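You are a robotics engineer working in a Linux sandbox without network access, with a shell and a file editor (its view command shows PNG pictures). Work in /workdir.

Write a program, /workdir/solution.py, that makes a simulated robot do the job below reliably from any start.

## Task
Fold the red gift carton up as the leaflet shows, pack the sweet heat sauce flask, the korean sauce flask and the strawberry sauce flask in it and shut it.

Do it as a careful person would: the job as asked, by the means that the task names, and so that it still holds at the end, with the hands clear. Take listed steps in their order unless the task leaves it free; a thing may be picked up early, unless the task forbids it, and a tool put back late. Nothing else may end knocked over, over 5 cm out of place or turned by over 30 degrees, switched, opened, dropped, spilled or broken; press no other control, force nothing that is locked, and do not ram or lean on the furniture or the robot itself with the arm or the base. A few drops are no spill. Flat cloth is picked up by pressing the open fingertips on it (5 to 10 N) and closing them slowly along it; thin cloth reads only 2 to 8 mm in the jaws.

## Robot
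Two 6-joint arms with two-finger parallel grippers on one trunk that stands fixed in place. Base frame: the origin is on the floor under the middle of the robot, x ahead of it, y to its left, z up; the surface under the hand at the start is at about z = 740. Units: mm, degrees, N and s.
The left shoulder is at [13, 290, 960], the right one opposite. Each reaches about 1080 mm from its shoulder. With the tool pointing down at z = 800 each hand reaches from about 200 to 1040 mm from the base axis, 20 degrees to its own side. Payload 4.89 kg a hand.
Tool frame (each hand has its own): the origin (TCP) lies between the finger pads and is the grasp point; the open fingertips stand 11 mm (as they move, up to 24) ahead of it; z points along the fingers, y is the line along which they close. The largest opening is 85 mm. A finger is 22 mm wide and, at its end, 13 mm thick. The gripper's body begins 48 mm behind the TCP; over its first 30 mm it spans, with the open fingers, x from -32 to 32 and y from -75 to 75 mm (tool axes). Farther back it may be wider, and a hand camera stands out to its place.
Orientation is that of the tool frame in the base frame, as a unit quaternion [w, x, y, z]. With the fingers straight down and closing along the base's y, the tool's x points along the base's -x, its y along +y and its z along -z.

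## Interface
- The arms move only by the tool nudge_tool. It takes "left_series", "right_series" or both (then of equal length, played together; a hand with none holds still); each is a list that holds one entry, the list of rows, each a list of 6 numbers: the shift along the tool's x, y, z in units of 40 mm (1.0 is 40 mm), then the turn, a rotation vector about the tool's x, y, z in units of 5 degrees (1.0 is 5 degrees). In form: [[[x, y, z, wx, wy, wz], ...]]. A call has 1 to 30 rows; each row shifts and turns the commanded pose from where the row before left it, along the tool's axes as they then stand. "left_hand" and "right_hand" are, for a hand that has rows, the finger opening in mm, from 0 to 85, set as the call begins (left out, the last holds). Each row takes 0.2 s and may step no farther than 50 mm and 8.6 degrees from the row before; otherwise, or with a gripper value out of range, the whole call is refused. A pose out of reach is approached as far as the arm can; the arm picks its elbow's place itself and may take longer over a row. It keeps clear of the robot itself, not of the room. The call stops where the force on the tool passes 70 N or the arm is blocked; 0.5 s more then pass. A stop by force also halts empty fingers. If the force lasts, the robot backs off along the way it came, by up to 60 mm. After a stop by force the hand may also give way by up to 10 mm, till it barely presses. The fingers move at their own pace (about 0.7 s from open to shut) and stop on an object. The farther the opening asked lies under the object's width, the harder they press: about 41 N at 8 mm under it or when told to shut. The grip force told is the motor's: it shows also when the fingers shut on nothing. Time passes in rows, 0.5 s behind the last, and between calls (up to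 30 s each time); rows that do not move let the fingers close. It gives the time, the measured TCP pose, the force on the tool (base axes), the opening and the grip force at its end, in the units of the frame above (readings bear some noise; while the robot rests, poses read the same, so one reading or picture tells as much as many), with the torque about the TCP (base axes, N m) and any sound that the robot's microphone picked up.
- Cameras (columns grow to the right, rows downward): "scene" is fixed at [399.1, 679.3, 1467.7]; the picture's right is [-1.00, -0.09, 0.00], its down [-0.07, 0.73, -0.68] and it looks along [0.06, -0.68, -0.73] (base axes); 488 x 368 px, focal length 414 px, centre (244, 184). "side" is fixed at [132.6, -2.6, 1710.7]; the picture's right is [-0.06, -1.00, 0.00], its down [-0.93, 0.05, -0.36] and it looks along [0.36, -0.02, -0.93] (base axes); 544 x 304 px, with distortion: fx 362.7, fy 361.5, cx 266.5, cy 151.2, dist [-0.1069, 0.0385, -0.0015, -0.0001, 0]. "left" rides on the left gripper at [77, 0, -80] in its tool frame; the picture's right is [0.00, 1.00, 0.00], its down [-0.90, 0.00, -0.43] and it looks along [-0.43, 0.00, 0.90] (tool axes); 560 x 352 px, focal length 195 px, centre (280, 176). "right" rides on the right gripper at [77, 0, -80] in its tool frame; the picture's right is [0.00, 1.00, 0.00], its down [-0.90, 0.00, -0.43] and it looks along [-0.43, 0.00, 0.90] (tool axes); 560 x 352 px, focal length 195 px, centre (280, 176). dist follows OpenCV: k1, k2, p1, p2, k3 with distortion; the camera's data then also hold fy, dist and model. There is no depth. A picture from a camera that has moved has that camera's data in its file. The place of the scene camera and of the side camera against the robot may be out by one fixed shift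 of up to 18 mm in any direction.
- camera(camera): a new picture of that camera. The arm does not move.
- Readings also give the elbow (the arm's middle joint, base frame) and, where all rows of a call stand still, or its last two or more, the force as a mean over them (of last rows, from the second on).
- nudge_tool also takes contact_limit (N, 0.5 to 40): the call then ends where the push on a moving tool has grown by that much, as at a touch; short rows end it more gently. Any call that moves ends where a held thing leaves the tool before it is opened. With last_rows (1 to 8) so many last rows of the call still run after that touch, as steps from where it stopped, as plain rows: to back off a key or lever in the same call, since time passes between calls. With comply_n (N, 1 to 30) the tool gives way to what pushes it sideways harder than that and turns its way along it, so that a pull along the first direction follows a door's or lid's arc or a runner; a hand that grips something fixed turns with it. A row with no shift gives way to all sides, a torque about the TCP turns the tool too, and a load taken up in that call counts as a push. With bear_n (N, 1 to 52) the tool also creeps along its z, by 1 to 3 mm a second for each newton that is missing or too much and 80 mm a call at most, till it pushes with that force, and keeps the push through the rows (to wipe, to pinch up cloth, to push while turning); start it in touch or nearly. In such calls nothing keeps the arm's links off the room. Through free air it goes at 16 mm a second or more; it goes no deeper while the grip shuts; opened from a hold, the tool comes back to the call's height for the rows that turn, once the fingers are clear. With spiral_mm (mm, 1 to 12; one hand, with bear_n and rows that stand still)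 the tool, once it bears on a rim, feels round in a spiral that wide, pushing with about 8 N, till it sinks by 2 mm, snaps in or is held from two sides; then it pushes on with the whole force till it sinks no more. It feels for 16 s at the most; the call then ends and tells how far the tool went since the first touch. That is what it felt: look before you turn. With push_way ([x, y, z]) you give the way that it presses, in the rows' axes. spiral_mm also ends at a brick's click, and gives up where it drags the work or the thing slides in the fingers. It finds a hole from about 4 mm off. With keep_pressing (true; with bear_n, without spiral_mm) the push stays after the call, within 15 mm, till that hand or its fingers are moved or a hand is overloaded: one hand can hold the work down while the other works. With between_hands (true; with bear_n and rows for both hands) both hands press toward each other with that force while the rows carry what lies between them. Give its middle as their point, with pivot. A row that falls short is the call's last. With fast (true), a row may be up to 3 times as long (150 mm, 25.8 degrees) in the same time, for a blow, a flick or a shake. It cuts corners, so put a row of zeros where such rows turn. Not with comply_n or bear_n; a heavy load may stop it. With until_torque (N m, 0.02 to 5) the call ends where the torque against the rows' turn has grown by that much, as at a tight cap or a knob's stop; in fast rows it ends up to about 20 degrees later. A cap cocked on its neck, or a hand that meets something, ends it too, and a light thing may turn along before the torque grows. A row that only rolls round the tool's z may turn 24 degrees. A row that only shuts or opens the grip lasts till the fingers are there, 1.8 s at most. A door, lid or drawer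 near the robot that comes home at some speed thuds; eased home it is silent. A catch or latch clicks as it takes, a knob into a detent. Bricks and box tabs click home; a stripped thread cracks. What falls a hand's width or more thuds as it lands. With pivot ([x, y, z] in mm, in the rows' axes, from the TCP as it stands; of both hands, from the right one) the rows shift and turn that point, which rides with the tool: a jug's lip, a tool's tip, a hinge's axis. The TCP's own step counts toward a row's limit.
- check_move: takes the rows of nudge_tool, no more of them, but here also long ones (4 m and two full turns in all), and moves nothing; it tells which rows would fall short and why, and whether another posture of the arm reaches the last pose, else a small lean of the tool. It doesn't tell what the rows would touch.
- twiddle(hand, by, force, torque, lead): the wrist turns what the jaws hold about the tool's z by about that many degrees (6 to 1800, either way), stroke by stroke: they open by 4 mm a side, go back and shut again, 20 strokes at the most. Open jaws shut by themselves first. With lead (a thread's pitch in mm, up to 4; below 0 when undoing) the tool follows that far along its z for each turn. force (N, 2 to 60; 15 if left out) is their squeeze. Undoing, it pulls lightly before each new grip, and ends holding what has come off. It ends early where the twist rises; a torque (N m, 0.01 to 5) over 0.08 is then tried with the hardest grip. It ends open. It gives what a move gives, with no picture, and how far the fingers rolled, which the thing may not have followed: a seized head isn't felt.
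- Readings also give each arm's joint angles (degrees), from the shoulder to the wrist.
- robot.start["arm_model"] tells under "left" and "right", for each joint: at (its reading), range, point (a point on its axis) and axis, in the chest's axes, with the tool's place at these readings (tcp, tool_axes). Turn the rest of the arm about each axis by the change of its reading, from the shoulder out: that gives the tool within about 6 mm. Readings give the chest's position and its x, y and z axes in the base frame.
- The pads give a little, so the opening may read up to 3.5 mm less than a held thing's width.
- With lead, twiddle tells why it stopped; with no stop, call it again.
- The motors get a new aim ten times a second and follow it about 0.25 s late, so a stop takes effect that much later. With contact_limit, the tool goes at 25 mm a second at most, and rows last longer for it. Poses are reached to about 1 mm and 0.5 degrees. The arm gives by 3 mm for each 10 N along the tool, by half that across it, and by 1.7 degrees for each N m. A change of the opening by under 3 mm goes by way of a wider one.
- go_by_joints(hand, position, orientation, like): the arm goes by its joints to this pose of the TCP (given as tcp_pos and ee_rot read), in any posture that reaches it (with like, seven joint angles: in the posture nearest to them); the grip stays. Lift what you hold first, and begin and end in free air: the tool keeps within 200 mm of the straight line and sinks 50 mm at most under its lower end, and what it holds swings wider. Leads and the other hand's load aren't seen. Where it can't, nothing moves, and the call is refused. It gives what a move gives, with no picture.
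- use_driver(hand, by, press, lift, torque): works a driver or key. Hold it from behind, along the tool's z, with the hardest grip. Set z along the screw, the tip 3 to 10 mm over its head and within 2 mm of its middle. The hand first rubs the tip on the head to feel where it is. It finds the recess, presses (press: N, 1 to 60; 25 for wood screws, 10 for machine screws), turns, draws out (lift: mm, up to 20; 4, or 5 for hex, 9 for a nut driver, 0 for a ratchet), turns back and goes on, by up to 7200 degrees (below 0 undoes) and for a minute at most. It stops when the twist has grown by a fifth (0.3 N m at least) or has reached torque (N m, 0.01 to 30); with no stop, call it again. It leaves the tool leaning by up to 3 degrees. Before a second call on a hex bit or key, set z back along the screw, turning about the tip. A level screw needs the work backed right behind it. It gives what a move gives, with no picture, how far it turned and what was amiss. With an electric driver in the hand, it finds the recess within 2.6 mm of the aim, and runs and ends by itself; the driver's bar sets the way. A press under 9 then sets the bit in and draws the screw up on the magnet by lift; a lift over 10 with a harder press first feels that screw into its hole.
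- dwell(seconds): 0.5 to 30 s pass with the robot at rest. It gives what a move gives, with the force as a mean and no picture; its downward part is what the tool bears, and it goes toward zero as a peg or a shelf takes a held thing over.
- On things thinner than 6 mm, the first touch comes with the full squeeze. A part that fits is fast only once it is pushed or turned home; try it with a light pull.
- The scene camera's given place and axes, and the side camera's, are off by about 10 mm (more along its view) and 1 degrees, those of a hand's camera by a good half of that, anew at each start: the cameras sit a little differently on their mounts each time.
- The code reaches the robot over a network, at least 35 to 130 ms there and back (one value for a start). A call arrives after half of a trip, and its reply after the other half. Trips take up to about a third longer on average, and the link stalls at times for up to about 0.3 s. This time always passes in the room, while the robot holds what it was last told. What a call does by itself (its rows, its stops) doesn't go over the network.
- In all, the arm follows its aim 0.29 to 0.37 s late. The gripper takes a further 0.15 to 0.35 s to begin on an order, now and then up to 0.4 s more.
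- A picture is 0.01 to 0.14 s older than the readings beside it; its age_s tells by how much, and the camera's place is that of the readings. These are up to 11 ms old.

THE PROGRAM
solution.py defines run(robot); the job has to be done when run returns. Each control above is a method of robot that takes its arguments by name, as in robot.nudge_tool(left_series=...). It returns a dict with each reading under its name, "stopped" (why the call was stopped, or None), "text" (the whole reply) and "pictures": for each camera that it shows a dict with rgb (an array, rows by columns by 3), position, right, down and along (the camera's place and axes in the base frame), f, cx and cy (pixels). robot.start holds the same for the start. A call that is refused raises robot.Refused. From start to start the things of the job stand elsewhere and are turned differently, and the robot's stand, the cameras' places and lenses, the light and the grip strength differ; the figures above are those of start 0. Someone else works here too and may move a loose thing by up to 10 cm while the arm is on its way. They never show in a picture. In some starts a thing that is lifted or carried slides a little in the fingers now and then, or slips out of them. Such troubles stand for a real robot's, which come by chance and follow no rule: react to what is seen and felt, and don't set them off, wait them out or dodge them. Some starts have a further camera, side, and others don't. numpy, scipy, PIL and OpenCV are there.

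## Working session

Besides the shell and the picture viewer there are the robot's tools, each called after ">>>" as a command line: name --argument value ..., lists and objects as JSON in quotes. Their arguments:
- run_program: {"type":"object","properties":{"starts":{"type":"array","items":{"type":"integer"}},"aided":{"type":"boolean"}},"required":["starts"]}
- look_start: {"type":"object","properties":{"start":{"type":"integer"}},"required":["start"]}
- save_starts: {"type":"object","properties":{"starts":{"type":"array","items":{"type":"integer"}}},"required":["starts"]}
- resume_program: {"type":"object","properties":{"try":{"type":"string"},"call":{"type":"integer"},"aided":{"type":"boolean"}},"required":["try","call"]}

Start 0 reads:
time: 0.0
left_tcp_pos: [552.1, 96.9, 1072.7]
left_ee_rot: [0.0, 0.0, 1.0, 0.0]
left_force: [-0.6, 0.1, 0.0]
left_ft_torque: [-0.01, 0.0, -0.01]
left_finger_gap: 85.3
left_grip_force: 0.1
left_joint angles: [20.1, 11.7, 0.0, 87.4, 99.0, 90.0, 20.1]
left_elbow: [137.8, 384.8, 1377.3]
right_tcp_pos: [625.0, -289.5, 1065.1]
right_ee_rot: [0.0, 0.0, 1.0, 0.0]
right_force: [0.1, 1.2, -0.5]
right_ft_torque: [0.01, -0.01, 0.02]
right_finger_gap: 85.3
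right_grip_force: 0.1
right_joint angles: [-0.4, 10.6, 0.0, 89.7, 100.4, 90.0, -0.4]
right_elbow: [136.5, -413.1, 1376.8]
chest position: [-0.0, -0.0, 959.8]
chest axes: [[1.0, 0.0, 0.0], [0.0, 1.0, 0.0], [0.0, 0.0, 1.0]]
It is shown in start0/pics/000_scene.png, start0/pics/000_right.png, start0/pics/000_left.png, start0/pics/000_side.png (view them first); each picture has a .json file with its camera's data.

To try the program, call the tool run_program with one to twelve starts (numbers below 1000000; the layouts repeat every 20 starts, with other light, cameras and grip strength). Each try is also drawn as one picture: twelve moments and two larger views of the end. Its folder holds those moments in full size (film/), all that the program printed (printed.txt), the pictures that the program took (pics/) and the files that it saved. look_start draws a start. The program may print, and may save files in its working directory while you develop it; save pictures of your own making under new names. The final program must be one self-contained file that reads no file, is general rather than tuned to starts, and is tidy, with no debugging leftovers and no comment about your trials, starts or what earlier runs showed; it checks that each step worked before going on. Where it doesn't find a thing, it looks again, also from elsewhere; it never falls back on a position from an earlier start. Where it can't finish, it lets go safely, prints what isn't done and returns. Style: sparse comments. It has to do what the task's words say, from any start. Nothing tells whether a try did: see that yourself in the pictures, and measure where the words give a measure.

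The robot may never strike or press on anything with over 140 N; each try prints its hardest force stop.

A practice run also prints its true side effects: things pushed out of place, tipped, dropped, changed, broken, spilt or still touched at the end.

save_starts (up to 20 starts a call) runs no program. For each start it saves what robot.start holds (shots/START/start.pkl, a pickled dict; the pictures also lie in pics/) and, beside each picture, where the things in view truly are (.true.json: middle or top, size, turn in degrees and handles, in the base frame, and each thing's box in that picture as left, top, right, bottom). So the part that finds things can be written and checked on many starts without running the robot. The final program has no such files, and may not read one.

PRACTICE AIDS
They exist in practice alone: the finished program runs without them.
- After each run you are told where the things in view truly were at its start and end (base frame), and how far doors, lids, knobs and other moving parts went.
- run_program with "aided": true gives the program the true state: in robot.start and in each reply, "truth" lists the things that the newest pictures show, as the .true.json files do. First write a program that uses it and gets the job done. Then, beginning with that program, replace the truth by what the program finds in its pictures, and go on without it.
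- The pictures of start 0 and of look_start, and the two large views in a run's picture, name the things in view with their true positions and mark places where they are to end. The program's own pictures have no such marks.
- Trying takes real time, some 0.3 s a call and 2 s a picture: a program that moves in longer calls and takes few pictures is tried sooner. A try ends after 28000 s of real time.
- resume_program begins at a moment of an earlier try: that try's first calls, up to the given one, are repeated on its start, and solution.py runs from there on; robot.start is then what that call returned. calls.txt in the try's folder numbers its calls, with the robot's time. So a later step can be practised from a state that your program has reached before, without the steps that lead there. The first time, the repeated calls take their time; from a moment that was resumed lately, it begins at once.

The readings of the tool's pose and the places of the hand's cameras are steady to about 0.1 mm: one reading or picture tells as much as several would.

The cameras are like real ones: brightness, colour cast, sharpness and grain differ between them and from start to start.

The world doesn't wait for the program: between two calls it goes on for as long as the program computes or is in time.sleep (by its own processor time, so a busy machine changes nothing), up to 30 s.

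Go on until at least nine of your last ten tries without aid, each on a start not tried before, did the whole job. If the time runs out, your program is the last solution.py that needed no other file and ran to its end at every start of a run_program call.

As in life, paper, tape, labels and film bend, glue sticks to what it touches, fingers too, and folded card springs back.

```bash
cd /workdir; ls -laR . | head -50; cat start0/pics/*.json; nproc; free -g; python3 -c "import cv2, scipy, numpy, sys; print(cv2.__version__, scipy.__version__, numpy.__version__, sys.version)"
```

```text
.:
total 16
drwxr-xr-x  4 agent agent 4096 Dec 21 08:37 .
drwxr-xr-x 22 root  root  4096 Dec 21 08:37 ..
drwxr-xr-x  2 agent agent 4096 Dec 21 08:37 pics
drwxr-xr-x  3 agent agent 4096 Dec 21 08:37 start0

./pics:
total 8
drwxr-xr-x 2 agent agent 4096 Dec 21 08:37 .
drwxr-xr-x 4 agent agent 4096 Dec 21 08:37 ..

./start0:
total 12
drwxr-xr-x 3 agent agent 4096 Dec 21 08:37 .
drwxr-xr-x 4 agent agent 4096 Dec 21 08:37 ..
drwxr-xr-x 2 agent agent 4096 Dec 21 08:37 pics

./start0/pics:
total 1028
drwxr-xr-x 2 agent agent   4096 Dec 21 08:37 .
drwxr-xr-x 3 agent agent   4096 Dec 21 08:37 ..
-rw-r--r-- 1 agent agent    191 Jan  1  1970 000_left.json
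-rw-r--r-- 1 agent agent 268346 Jan  1  1970 000_left.png
-rw-r--r-- 1 agent agent    193 Jan  1  1970 000_right.json
-rw-r--r-- 1 agent agent 269602 Jan  1  1970 000_right.png
-rw-r--r-- 1 agent agent    195 Jan  1  1970 000_scene.json
-rw-r--r-- 1 agent agent 245199 Jan  1  1970 000_scene.png
-rw-r--r-- 1 agent agent    275 Jan  1  1970 000_side.json
-rw-r--r-- 1 agent agent 238215 Jan  1  1970 000_side.png
{"position": [474.7, 97.4, 1152.8], "right": [0.0008, 1.0, 0.001], "down": [0.9032, -0.0013, 0.4294], "along": [0.4294, 0.0005, -0.9032], "f": 194.6, "cx": 280.0, "cy": 176.0, "age_s": 0.097}{"position": [547.1, -290.4, 1144.5], "right": [0.0008, 1.0, 0.0009], "down": [0.9032, -0.0011, 0.4293], "along": [0.4293, 0.0005, -0.9032], "f": 194.6, "cx": 280.0, "cy": 176.0, "age_s": 0.09}{"position": [399.1, 679.3, 1467.7], "right": [-0.9958, -0.0919, 0.0], "down": [-0.067, 0.7256, -0.6848], "along": [0.063, -0.6819, -0.7287], "f": 413.9, "cx": 244.0, "cy": 184.0, "age_s": 0.093}{"position": [132.6, -2.6, 1710.7], "right": [-0.0568, -0.9984, 0.0], "down": [-0.9306, 0.053, -0.3621], "along": [0.3615, -0.0206, -0.9321], "f": 362.7, "cx": 266.5, "cy": 151.2, "fy": 361.5, "dist": [-0.1069, 0.0385, -0.0015, -0.0001, 0], "model": "radial", "age_s": 0.108}2
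               total        used        free      shared  buff/cache   available
Mem:               3           0           3           0           0           3
Swap:              0           0           0
4.12.0 1.16.1 2.3.5 3.13.15 (main, Aug  5 2026, 12:25:43) [GCC 15.3.0]
```

View /workdir/start0/pics/000_scene.png

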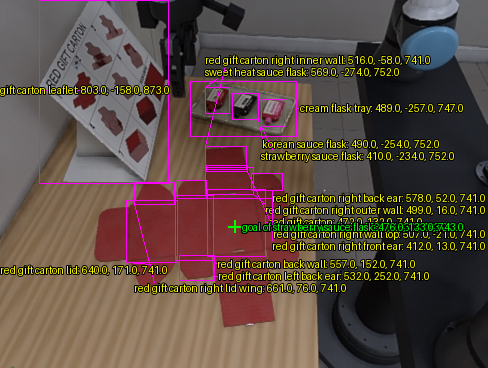

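View /workdir/start0/pics/000_right.png

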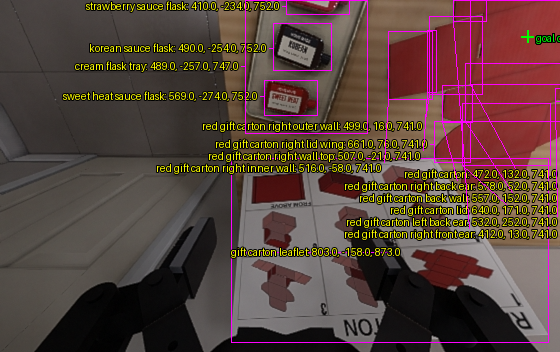

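View /workdir/start0/pics/000_left.png

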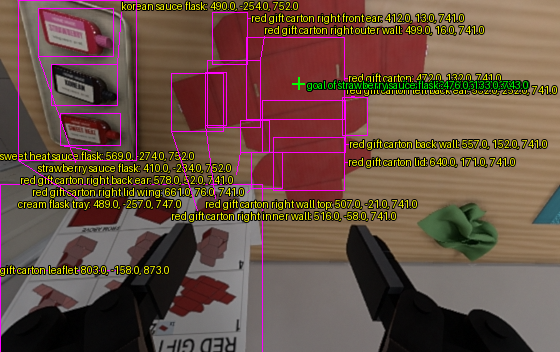

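View /workdir/start0/pics/000_side.png

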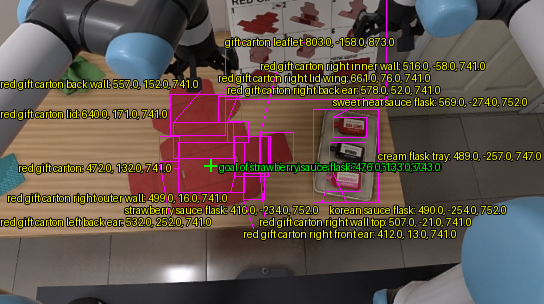

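>>> save_starts --starts '[0,1,2,3,4,5,6,7,8,9,10,11,12,13,14,15,16,17,18,19]'

```text
shots/0: start.pkl, pics/000_scene.true.json, pics/000_right.true.json, pics/000_left.true.json, pics/000_side.true.json
shots/1: start.pkl, pics/000_scene.true.json, pics/000_right.true.json, pics/000_left.true.json, pics/000_side.true.json
shots/2: start.pkl, pics/000_scene.true.json, pics/000_right.true.json, pics/000_left.true.json, pics/000_side.true.json
shots/3: start.pkl, pics/000_scene.true.json, pics/000_right.true.json, pics/000_left.true.json, pics/000_side.true.json
shots/4: start.pkl, pics/000_scene.true.json, pics/000_right.true.json, pics/000_left.true.json, pics/000_side.true.json
shots/5: start.pkl, pics/000_scene.true.json, pics/000_right.true.json, pics/000_left.true.json, pics/000_side.true.json
shots/6: start.pkl, pics/000_scene.true.json, pics/000_right.true.json, pics/000_left.true.json, pics/000_side.true.json
shots/7: start.pkl, pics/000_scene.true.json, pics/000_right.true.json, pics/000_left.true.json, pics/000_side.true.json
shots/8: start.pkl, pics/000_scene.true.json, pics/000_right.true.json, pics/000_left.true.json, pics/000_side.true.json
shots/9: start.pkl, pics/000_scene.true.json, pics/000_right.true.json, pics/000_left.true.json, pics/000_side.true.json
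shots/10: start.pkl, pics/000_scene.true.json, pics/000_right.true.json, pics/000_left.true.json, pics/000_side.true.json
shots/11: start.pkl, pics/000_scene.true.json, pics/000_right.true.json, pics/000_left.true.json, pics/000_side.true.json
shots/12: start.pkl, pics/000_scene.true.json, pics/000_right.true.json, pics/000_left.true.json, pics/000_side.true.json
shots/13: start.pkl, pics/000_scene.true.json, pics/000_right.true.json, pics/000_left.true.json, pics/000_side.true.json
shots/14: start.pkl, pics/000_scene.true.json, pics/000_right.true.json, pics/000_left.true.json, pics/000_side.true.json
shots/15: start.pkl, pics/000_scene.true.json, pics/000_right.true.json, pics/000_left.true.json, pics/000_side.true.json
shots/16: start.pkl, pics/000_scene.true.json, pics/000_right.true.json, pics/000_left.true.json, pics/000_side.true.json
shots/17: start.pkl, pics/000_scene.true.json, pics/000_right.true.json, pics/000_left.true.json, pics/000_side.true.json
shots/18: start.pkl, pics/000_scene.true.json, pics/000_right.true.json, pics/000_left.true.json, pics/000_side.true.json
shots/19: start.pkl, pics/000_scene.true.json, pics/000_right.true.json, pics/000_left.true.json, pics/000_side.true.json
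```

```bash
cd /workdir; ls shots/0 shots/0/pics; for f in shots/0/pics/*.true.json; do echo $f; cat $f; echo; done; python3 -c "
import pickle
d=pickle.load(open('shots/0/start.pkl','rb'))
for k,v in d.items():
    if k!='pictures': print(k,v)
for k,v in d['pictures'].items(): print(k,{a:(b if a!='rgb' else b.shape) for a,b in v.items()})
"
```

```text
shots/0:
pics
start.pkl

shots/0/pics:
000_left.json
000_left.png
000_left.true.json
000_right.json
000_right.png
000_right.true.json
000_scene.json
000_scene.png
000_scene.true.json
000_side.json
000_side.png
000_side.true.json
shots/0/pics/000_left.true.json
{"time_s": 0.0, "things": [{"name": "red gift carton", "centre": [472.0, 132.0, 741.0], "size": [166.0, 103.0, 3.0], "yaw": -77.0, "tilt": 0, "foot_top_z": [740.0, 743.0], "box": [246, 37, 344, 119]}, {"name": "sweet heat sauce flask", "centre": [569.0, -274.0, 752.0], "size": [98.0, 50.0, 17.0], "yaw": 79.0, "tilt": 0, "foot_top_z": [744.0, 761.0], "box": [60, 113, 120, 145]}, {"name": "red gift carton inside", "top": [476.0, 133.0, 743.0], "size": [122.0, 76.0], "yaw": -77.0}, {"name": "korean sauce flask", "centre": [490.0, -254.0, 752.0], "size": [98.0, 50.0, 17.0], "yaw": 72.0, "tilt": 0, "foot_top_z": [744.0, 761.0], "box": [51, 64, 117, 105]}, {"name": "strawberry sauce flask", "centre": [410.0, -234.0, 752.0], "size": [98.0, 50.0, 17.0], "yaw": 78.0, "tilt": 0, "foot_top_z": [744.0, 761.0], "box": [38, 8, 113, 56]}, {"name": "gift carton leaflet", "centre": [803.0, -158.0, 873.0], "size": [420.0, 193.0, 265.0], "yaw": -85.0, "tilt": 0, "foot_top_z": [740.0, 1005.0], "box": [0, 184, 262, 352]}, {"name": "red gift carton right back ear", "centre": [578.0, 52.0, 741.0], "handles": [[578.0, 35.0, 741.0]], "moves": "turns", "axis": [-0.97, -0.23, 0.0], "pivot":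 [575.0, 74.0, 741.0], "now": 0.0, "shut_open": [90.0, 0.0], "box": [240, 120, 269, 152]}, {"name": "red gift carton back wall", "centre": [557.0, 152.0, 741.0], "moves": "turns", "axis": [0.23, -0.97, 0.0], "pivot": [522.0, 144.0, 741.0], "now": -0.0, "shut_open": [90.0, 0.0], "box": [262, 100, 345, 152]}, {"name": "red gift carton right outer wall", "centre": [499.0, 16.0, 741.0], "moves": "turns", "axis": [-0.97, -0.23, 0.0], "pivot": [490.0, 51.0, 741.0], "now": 0.0, "shut_open": [90.0, 0.0], "box": [207, 60, 260, 127]}, {"name": "red gift carton right lid wing", "centre": [661.0, 76.0, 741.0], "handles": [[676.0, 50.0, 741.0]], "moves": "turns", "axis": [-0.97, -0.23, 0.0], "pivot": [654.0, 101.0, 741.0], "now": 0.0, "shut_open": [90.0, 0.0], "box": [251, 152, 282, 188]}, {"name": "red gift carton lid", "centre": [640.0, 171.0, 741.0], "moves": "turns", "axis": [0.23, -0.97, 0.0], "pivot": [591.0, 160.0, 741.0], "now": -0.0, "shut_open": [90.0, 0.0], "box": [273, 137, 344, 190]}, {"name": "cream flask tray", "centre": [489.0, -257.0, 747.0], "size": [160.0, 260.0, 14.0], "yaw": 76.0, "tilt": 0, "foot_top_z": [740.0, 754.0], "box": [18, 0, 136, 160]}, {"name": "red gift carton right wall top", "centre": [507.0, -21.0, 741.0], "moves": "turns", "axis": [-0.97, -0.23, 0.0], "pivot": [507.0, -18.0, 741.0], "now": -0.0, "shut_open": [90.0, 0.0], "box": [205, 72, 226, 125]}, {"name": "red gift carton left back ear", "centre": [532.0, 252.0, 741.0], "handles": [[524.0, 267.0, 741.0]], "moves": "turns", "axis": [0.97, 0.23, 0.0], "pivot": [539.0, 230.0, 741.0], "now": 0.0, "shut_open": [90.0, 0.0], "box": [342, 97, 367, 135]}, {"name": "red gift carton right inner wall", "centre": [516.0, -58.0, 741.0], "handles": [[522.0, -85.0, 741.0]], "moves": "turns", "axis": [-0.97, -0.23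, 0.0], "pivot": [508.0, -25.0, 741.0], "now": -0.0, "shut_open": [90.0, 0.0], "box": [171, 73, 223, 131]}, {"name": "red gift carton right front ear", "centre": [412.0, 13.0, 741.0], "handles": [[419.0, -2.0, 741.0]], "moves": "turns", "axis": [-0.97, -0.23, 0.0], "pivot": [404.0, 35.0, 741.0], "now": -0.0, "shut_open": [90.0, 0.0], "box": [212, 12, 247, 64]}]}
shots/0/pics/000_right.true.json
{"time_s": 0.0, "things": [{"name": "red gift carton", "centre": [472.0, 132.0, 741.0], "size": [166.0, 103.0, 3.0], "yaw": -77.0, "tilt": 0, "foot_top_z": [740.0, 743.0], "box": [470, 0, 560, 84]}, {"name": "sweet heat sauce flask", "centre": [569.0, -274.0, 752.0], "size": [98.0, 50.0, 17.0], "yaw": 79.0, "tilt": 0, "foot_top_z": [744.0, 761.0], "box": [264, 80, 317, 115]}, {"name": "red gift carton inside", "top": [476.0, 133.0, 743.0], "size": [122.0, 76.0], "yaw": -77.0}, {"name": "korean sauce flask", "centre": [490.0, -254.0, 752.0], "size": [98.0, 50.0, 17.0], "yaw": 72.0, "tilt": 0, "foot_top_z": [744.0, 761.0], "box": [273, 23, 331, 70]}, {"name": "strawberry sauce flask", "centre": [410.0, -234.0, 752.0], "size": [98.0, 50.0, 17.0], "yaw": 78.0, "tilt": 0, "foot_top_z": [744.0, 761.0], "box": [286, 0, 349, 14]}, {"name": "gift carton leaflet", "centre": [803.0, -158.0, 873.0], "size": [420.0, 193.0, 265.0], "yaw": -85.0, "tilt": 0, "foot_top_z": [740.0, 1005.0], "box": [231, 158, 548, 342]}, {"name": "red gift carton right back ear", "centre": [578.0, 52.0, 741.0], "handles": [[578.0, 35.0, 741.0]], "moves": "turns", "axis": [-0.97, -0.23, 0.0], "pivot": [575.0, 74.0, 741.0], "now": 0.0, "shut_open": [90.0, 0.0], "box": [442, 85, 472, 122]}, {"name": "red gift carton back wall", "centre": [557.0, 152.0, 741.0], "moves": "turns", "axis": [0.23, -0.97, 0.0], "pivot": [522.0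, 144.0, 741.0], "now": -0.0, "shut_open": [90.0, 0.0], "box": [465, 63, 560, 121]}, {"name": "red gift carton right outer wall", "centre": [499.0, 16.0, 741.0], "moves": "turns", "axis": [-0.97, -0.23, 0.0], "pivot": [490.0, 51.0, 741.0], "now": 0.0, "shut_open": [90.0, 0.0], "box": [429, 16, 482, 94]}, {"name": "red gift carton right lid wing", "centre": [661.0, 76.0, 741.0], "handles": [[676.0, 50.0, 741.0]], "moves": "turns", "axis": [-0.97, -0.23, 0.0], "pivot": [654.0, 101.0, 741.0], "now": 0.0, "shut_open": [90.0, 0.0], "box": [434, 121, 470, 162]}, {"name": "red gift carton lid", "centre": [640.0, 171.0, 741.0], "moves": "turns", "axis": [0.23, -0.97, 0.0], "pivot": [591.0, 160.0, 741.0], "now": -0.0, "shut_open": [90.0, 0.0], "box": [462, 103, 550, 165]}, {"name": "cream flask tray", "centre": [489.0, -257.0, 747.0], "size": [160.0, 260.0, 14.0], "yaw": 76.0, "tilt": 0, "foot_top_z": [740.0, 754.0], "box": [245, 0, 367, 133]}, {"name": "red gift carton right wall top", "centre": [507.0, -21.0, 741.0], "moves": "turns", "axis": [-0.97, -0.23, 0.0], "pivot": [507.0, -18.0, 741.0], "now": -0.0, "shut_open": [90.0, 0.0], "box": [427, 30, 436, 92]}, {"name": "red gift carton left back ear", "centre": [532.0, 252.0, 741.0], "handles": [[524.0, 267.0, 741.0]], "moves": "turns", "axis": [0.97, 0.23, 0.0], "pivot": [539.0, 230.0, 741.0], "now": 0.0, "shut_open": [90.0, 0.0], "box": [555, 88, 560, 101]}, {"name": "red gift carton right inner wall", "centre": [516.0, -58.0, 741.0], "handles": [[522.0, -85.0, 741.0]], "moves": "turns", "axis": [-0.97, -0.23, 0.0], "pivot": [508.0, -25.0, 741.0], "now": -0.0, "shut_open": [90.0, 0.0], "box": [388, 31, 432, 99]}, {"name": "red gift carton right front ear", "centre": [412.0, 13.0, 741.0], "handles": [[419.0, -2.0, 741.0]], "moves":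 "turns", "axis": [-0.97, -0.23, 0.0], "pivot": [404.0, 35.0, 741.0], "now": -0.0, "shut_open": [90.0, 0.0], "box": [453, 0, 486, 21]}]}
shots/0/pics/000_scene.true.json
{"time_s": 0.0, "things": [{"name": "red gift carton", "centre": [472.0, 132.0, 741.0], "size": [166.0, 103.0, 3.0], "yaw": -77.0, "tilt": 0, "foot_top_z": [740.0, 743.0], "box": [207, 189, 265, 256]}, {"name": "sweet heat sauce flask", "centre": [569.0, -274.0, 752.0], "size": [98.0, 50.0, 17.0], "yaw": 79.0, "tilt": 0, "foot_top_z": [744.0, 761.0], "box": [205, 87, 229, 113]}, {"name": "red gift carton inside", "top": [476.0, 133.0, 743.0], "size": [122.0, 76.0], "yaw": -77.0}, {"name": "korean sauce flask", "centre": [490.0, -254.0, 752.0], "size": [98.0, 50.0, 17.0], "yaw": 72.0, "tilt": 0, "foot_top_z": [744.0, 761.0], "box": [232, 93, 258, 119]}, {"name": "strawberry sauce flask", "centre": [410.0, -234.0, 752.0], "size": [98.0, 50.0, 17.0], "yaw": 78.0, "tilt": 0, "foot_top_z": [744.0, 761.0], "box": [261, 99, 285, 126]}, {"name": "gift carton leaflet", "centre": [803.0, -158.0, 873.0], "size": [420.0, 193.0, 265.0], "yaw": -85.0, "tilt": 0, "foot_top_z": [740.0, 1005.0], "box": [39, 0, 168, 183]}, {"name": "red gift carton right back ear", "centre": [578.0, 52.0, 741.0], "handles": [[578.0, 35.0, 741.0]], "moves": "turns", "axis": [-0.97, -0.23, 0.0], "pivot": [575.0, 74.0, 741.0], "now": 0.0, "shut_open": [90.0, 0.0], "box": [177, 180, 206, 198]}, {"name": "red gift carton back wall", "centre": [557.0, 152.0, 741.0], "moves": "turns", "axis": [0.23, -0.97, 0.0], "pivot": [522.0, 144.0, 741.0], "now": -0.0, "shut_open": [90.0, 0.0], "box": [175, 195, 213, 260]}, {"name": "red gift carton right outer wall", "centre": [499.0, 16.0, 741.0], "moves": "turns", "axis": [-0.97, -0.23, 0.0], "pivot": [490.0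, 51.0, 741.0], "now": 0.0, "shut_open": [90.0, 0.0], "box": [205, 167, 253, 194]}, {"name": "red gift carton right lid wing", "centre": [661.0, 76.0, 741.0], "handles": [[676.0, 50.0, 741.0]], "moves": "turns", "axis": [-0.97, -0.23, 0.0], "pivot": [654.0, 101.0, 741.0], "now": 0.0, "shut_open": [90.0, 0.0], "box": [134, 182, 174, 204]}, {"name": "red gift carton lid", "centre": [640.0, 171.0, 741.0], "moves": "turns", "axis": [0.23, -0.97, 0.0], "pivot": [591.0, 160.0, 741.0], "now": -0.0, "shut_open": [90.0, 0.0], "box": [126, 200, 177, 262]}, {"name": "cream flask tray", "centre": [489.0, -257.0, 747.0], "size": [160.0, 260.0, 14.0], "yaw": 76.0, "tilt": 0, "foot_top_z": [740.0, 754.0], "box": [190, 81, 296, 136]}, {"name": "red gift carton right wall top", "centre": [507.0, -21.0, 741.0], "moves": "turns", "axis": [-0.97, -0.23, 0.0], "pivot": [507.0, -18.0, 741.0], "now": -0.0, "shut_open": [90.0, 0.0], "box": [206, 165, 247, 171]}, {"name": "red gift carton left back ear", "centre": [532.0, 252.0, 741.0], "handles": [[524.0, 267.0, 741.0]], "moves": "turns", "axis": [0.97, 0.23, 0.0], "pivot": [539.0, 230.0, 741.0], "now": 0.0, "shut_open": [90.0, 0.0], "box": [179, 255, 214, 280]}, {"name": "red gift carton right inner wall", "centre": [516.0, -58.0, 741.0], "handles": [[522.0, -85.0, 741.0]], "moves": "turns", "axis": [-0.97, -0.23, 0.0], "pivot": [508.0, -25.0, 741.0], "now": -0.0, "shut_open": [90.0, 0.0], "box": [205, 146, 246, 169]}, {"name": "red gift carton right front ear", "centre": [412.0, 13.0, 741.0], "handles": [[419.0, -2.0, 741.0]], "moves": "turns", "axis": [-0.97, -0.23, 0.0], "pivot": [404.0, 35.0, 741.0], "now": -0.0, "shut_open": [90.0, 0.0], "box": [251, 173, 282, 190]}]}
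shots/0/pics/000_side.true.json
{"time_s": 0.0, "things": [{"name": "red gift carton", "centre": [472.0, 132.0, 741.0], "size": [166.0, 103.0, 3.0], "yaw": -77.0, "tilt": 0, "foot_top_z": [740.0, 743.0], "box": [178, 142, 244, 192]}, {"name": "sweet heat sauce flask", "centre": [569.0, -274.0, 752.0], "size": [98.0, 50.0, 17.0], "yaw": 79.0, "tilt": 0, "foot_top_z": [744.0, 761.0], "box": [333, 117, 366, 137]}, {"name": "red gift carton inside", "top": [476.0, 133.0, 743.0], "size": [122.0, 76.0], "yaw": -77.0}, {"name": "korean sauce flask", "centre": [490.0, -254.0, 752.0], "size": [98.0, 50.0, 17.0], "yaw": 72.0, "tilt": 0, "foot_top_z": [744.0, 761.0], "box": [329, 142, 365, 164]}, {"name": "strawberry sauce flask", "centre": [410.0, -234.0, 752.0], "size": [98.0, 50.0, 17.0], "yaw": 78.0, "tilt": 0, "foot_top_z": [744.0, 761.0], "box": [325, 169, 361, 191]}, {"name": "gift carton leaflet", "centre": [803.0, -158.0, 873.0], "size": [420.0, 193.0, 265.0], "yaw": -85.0, "tilt": 0, "foot_top_z": [740.0, 1005.0], "box": [225, -13, 386, 99]}, {"name": "red gift carton right back ear", "centre": [578.0, 52.0, 741.0], "handles": [[578.0, 35.0, 741.0]], "moves": "turns", "axis": [-0.97, -0.23, 0.0], "pivot": [575.0, 74.0, 741.0], "now": 0.0, "shut_open": [90.0, 0.0], "box": [227, 121, 248, 142]}, {"name": "red gift carton back wall", "centre": [557.0, 152.0, 741.0], "moves": "turns", "axis": [0.23, -0.97, 0.0], "pivot": [522.0, 144.0, 741.0], "now": -0.0, "shut_open": [90.0, 0.0], "box": [173, 122, 233, 158]}, {"name": "red gift carton right outer wall", "centre": [499.0, 16.0, 741.0], "moves": "turns", "axis": [-0.97, -0.23, 0.0], "pivot": [490.0, 51.0, 741.0], "now": 0.0, "shut_open": [90.0, 0.0], "box": [234, 136, 268, 176]}, {"name": "red gift carton right lid wing", "centre":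 [661.0, 76.0, 741.0], "handles": [[676.0, 50.0, 741.0]], "moves": "turns", "axis": [-0.97, -0.23, 0.0], "pivot": [654.0, 101.0, 741.0], "now": 0.0, "shut_open": [90.0, 0.0], "box": [218, 96, 241, 122]}, {"name": "red gift carton lid", "centre": [640.0, 171.0, 741.0], "moves": "turns", "axis": [0.23, -0.97, 0.0], "pivot": [591.0, 160.0, 741.0], "now": -0.0, "shut_open": [90.0, 0.0], "box": [170, 94, 225, 135]}, {"name": "cream flask tray", "centre": [489.0, -257.0, 747.0], "size": [160.0, 260.0, 14.0], "yaw": 76.0, "tilt": 0, "foot_top_z": [740.0, 754.0], "box": [313, 109, 378, 202]}, {"name": "red gift carton right wall top", "centre": [507.0, -21.0, 741.0], "moves": "turns", "axis": [-0.97, -0.23, 0.0], "pivot": [507.0, -18.0, 741.0], "now": -0.0, "shut_open": [90.0, 0.0], "box": [259, 136, 270, 168]}, {"name": "red gift carton left back ear", "centre": [532.0, 252.0, 741.0], "handles": [[524.0, 267.0, 741.0]], "moves": "turns", "axis": [0.97, 0.23, 0.0], "pivot": [539.0, 230.0, 741.0], "now": 0.0, "shut_open": [90.0, 0.0], "box": [159, 136, 179, 161]}, {"name": "red gift carton right inner wall", "centre": [516.0, -58.0, 741.0], "handles": [[522.0, -85.0, 741.0]], "moves": "turns", "axis": [-0.97, -0.23, 0.0], "pivot": [508.0, -25.0, 741.0], "now": -0.0, "shut_open": [90.0, 0.0], "box": [260, 132, 293, 168]}, {"name": "red gift carton right front ear", "centre": [412.0, 13.0, 741.0], "handles": [[419.0, -2.0, 741.0]], "moves": "turns", "axis": [-0.97, -0.23, 0.0], "pivot": [404.0, 35.0, 741.0], "now": -0.0, "shut_open": [90.0, 0.0], "box": [243, 173, 264, 199]}]}
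stopped None
text time: 0.0
left_tcp_pos: [552.1, 96.9, 1072.7]
left_ee_rot: [0.0, 0.0, 1.0, 0.0]
left_force: [-0.6, 0.1, 0.0]
left_ft_torque: [-0.01, 0.0, -0.01]
left_finger_gap: 85.3
left_grip_force: 0.1
left_joint angles: [20.1, 11.7, 0.0, 87.4, 99.0, 90.0, 20.1]
left_elbow: [137.8, 384.8, 1377.3]
right_tcp_pos: [625.0, -289.5, 1065.1]
right_ee_rot: [0.0, 0.0, 1.0, 0.0]
right_force: [0.1, 1.2, -0.5]
right_ft_torque: [0.01, -0.01, 0.02]
right_finger_gap: 85.3
right_grip_force: 0.1
right_joint angles: [-0.4, 10.6, 0.0, 89.7, 100.4, 90.0, -0.4]
right_elbow: [136.5, -413.1, 1376.8]
chest position: [-0.0, -0.0, 959.8]
chest axes: [[1.0, 0.0, 0.0], [0.0, 1.0, 0.0], [0.0, 0.0, 1.0]]
time 0.0
left_tcp_pos [552.1, 96.9, 1072.7]
left_ee_rot [0.0, 0.0, 1.0, 0.0]
left_force [-0.6, 0.1, 0.0]
left_ft_torque [-0.01, 0.0, -0.01]
left_finger_gap 85.3
left_grip_force 0.1
left_joint angles [20.1, 11.7, 0.0, 87.4, 99.0, 90.0, 20.1]
left_elbow [137.8, 384.8, 1377.3]
right_tcp_pos [625.0, -289.5, 1065.1]
right_ee_rot [0.0, 0.0, 1.0, 0.0]
right_force [0.1, 1.2, -0.5]
right_ft_torque [0.01, -0.01, 0.02]
right_finger_gap 85.3
right_grip_force 0.1
right_joint angles [-0.4, 10.6, 0.0, 89.7, 100.4, 90.0, -0.4]
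right_elbow [136.5, -413.1, 1376.8]
chest position [-0.0, -0.0, 959.8]
chest axes [[1.0, 0.0, 0.0], [0.0, 1.0, 0.0], [0.0, 0.0, 1.0]]
arm_model {'left': {'at': [20.12, 11.65, 0.0, 87.36, 99.01, 89.99, 20.12], 'range': [[-170.0, 170.0], [-95.0, 112.0], [0.0, 0.0], [2.0, 164.0], [-66.0, 273.0], [-170.0, 170.0], [-175.0, 175.0]], 'point': [[60.0, 420.0, 0.0], [12.5, 290.4, 0.0], [12.5, 290.4, 0.0], [138.2, 383.9, 416.2], [501.7, 250.7, 354.9], [458.0, 131.5, 354.9], [551.9, 97.1, 254.8]], 'axis': [[0.0, 0.0, -1.0], [0.344, 0.939, 0.0], [0.0, 0.0, 0.0], [0.344, 0.939, 0.0], [-0.344, -0.939, 0.0], [0.939, -0.344, -0.0001], [0.0002, 0.0002, 1.0]], 'slides': [False, False, False, False, False, False, False], 'tcp': [551.9, 97.0, 112.8], 'tool_axes': [[-1.0, -0.0001, 0.0002], [-0.0001, 1.0, -0.0002], [-0.0002, -0.0002, -1.0]]}, 'right': {'at': [-0.35, 10.64, 0.0, 89.74, 100.37, 90.0, -0.36], 'range': [[-170.0, 170.0], [-95.0, 112.0], [0.0, 0.0], [2.0, 164.0], [-66.0, 273.0], [-170.0, 170.0], [-175.0, 175.0]], 'point': [[60.0, -420.0, 0.0], [60.9, -282.0, 0.0], [60.9, -282.0, 0.0], [138.5, -413.5, 417.7], [524.1, -415.9, 347.1], [524.9, -288.9, 347.1], [624.9, -289.5, 247.1]], 'axis': [[0.0, 0.0, 1.0], [0.0062, 1.0, 0.0], [0.0, 0.0, 0.0], [0.0062, 1.0, 0.0], [-0.0062, -1.0, 0.0], [-1.0, 0.0062, 0.0], [0.0, 0.0, -1.0]], 'slides': [False, False, False, False, False, False, False], 'tcp': [624.9, -289.5, 105.1], 'tool_axes': [[-1.0, -0.0001, 0.0], [-0.0001, 1.0, 0.0], [0.0, 0.0, -1.0]]}}
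scene {'position': array([ 399.1,  679.3, 1467.7]), 'right': array([-0.9958, -0.0919,  0.    ]), 'down': array([-0.067 ,  0.7256, -0.6848]), 'along': array([ 0.063 , -0.6819, -0.7287]), 'f': 413.9, 'cx': 244.0, 'cy': 184.0, 'age_s': 0.093, 'rgb': (368, 488, 3)}
right {'position': array([ 547.1, -290.4, 1144.5]), 'right': array([8.e-04, 1.e+00, 9.e-04]), 'down': array([ 0.9032, -0.0011,  0.4293]), 'along': array([ 4.293e-01,  5.000e-04, -9.032e-01]), 'f': 194.6, 'cx': 280.0, 'cy': 176.0, 'age_s': 0.09, 'rgb': (352, 560, 3)}
left {'position': array([ 474.7,   97.4, 1152.8]), 'right': array([8.e-04, 1.e+00, 1.e-03]), 'down': array([ 0.9032, -0.0013,  0.4294]), 'along': array([ 4.294e-01,  5.000e-04, -9.032e-01]), 'f': 194.6, 'cx': 280.0, 'cy': 176.0, 'age_s': 0.097, 'rgb': (352, 560, 3)}
side {'position': array([ 132.6,   -2.6, 1710.7]), 'right': array([-0.0568, -0.9984,  0.    ]), 'down': array([-0.9306,  0.053 , -0.3621]), 'along': array([ 0.3615, -0.0206, -0.9321]), 'f': 362.7, 'cx': 266.5, 'cy': 151.2, 'fy': 361.5, 'dist': array([-1.069e-01,  3.850e-02, -1.500e-03, -1.000e-04,  0.000e+00]), 'model': 'radial', 'age_s': 0.108, 'rgb': (304, 544, 3)}
```

```bash
cd /workdir; mkdir -p v; cat > mont.py <<'E'
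import sys, cv2, numpy as np
def mont(files, out, cols=2, scale=1.0, labels=None):
    ims=[cv2.imread(f) if isinstance(f,str) else f for f in files]
    ims=[cv2.resize(i,None,fx=scale,fy=scale,interpolation=cv2.INTER_CUBIC) for i in ims]
    h=max(i.shape[0] for i in ims); w=max(i.shape[1] for i in ims)
    rows=(len(ims)+cols-1)//cols
    M=np.zeros((rows*h,cols*w,3),np.uint8)
    for k,i in enumerate(ims):
        r,c=divmod(k,cols); M[r*h:r*h+i.shape[0],c*w:c*w+i.shape[1]]=i
        if labels: cv2.putText(M,str(labels[k]),(c*w+4,r*h+16),cv2.FONT_HERSHEY_SIMPLEX,0.5,(0,255,255),1)
    cv2.imwrite(out,M)
if __name__=='__main__':
    out=sys.argv[1]; cols=int(sys.argv[2]); sc=float(sys.argv[3]); fs=sys.argv[4:]
    mont(fs,out,cols,sc,[f[-28:] for f in fs])
E
python3 mont.py v/a.png 2 1.7 shots/0/pics/000_{scene,side,left,right}.png
python3 mont.py v/b.png 5 0.8 $(for i in $(seq 0 19); do echo shots/$i/pics/000_scene.png; done)
```

```text
(no output)
```

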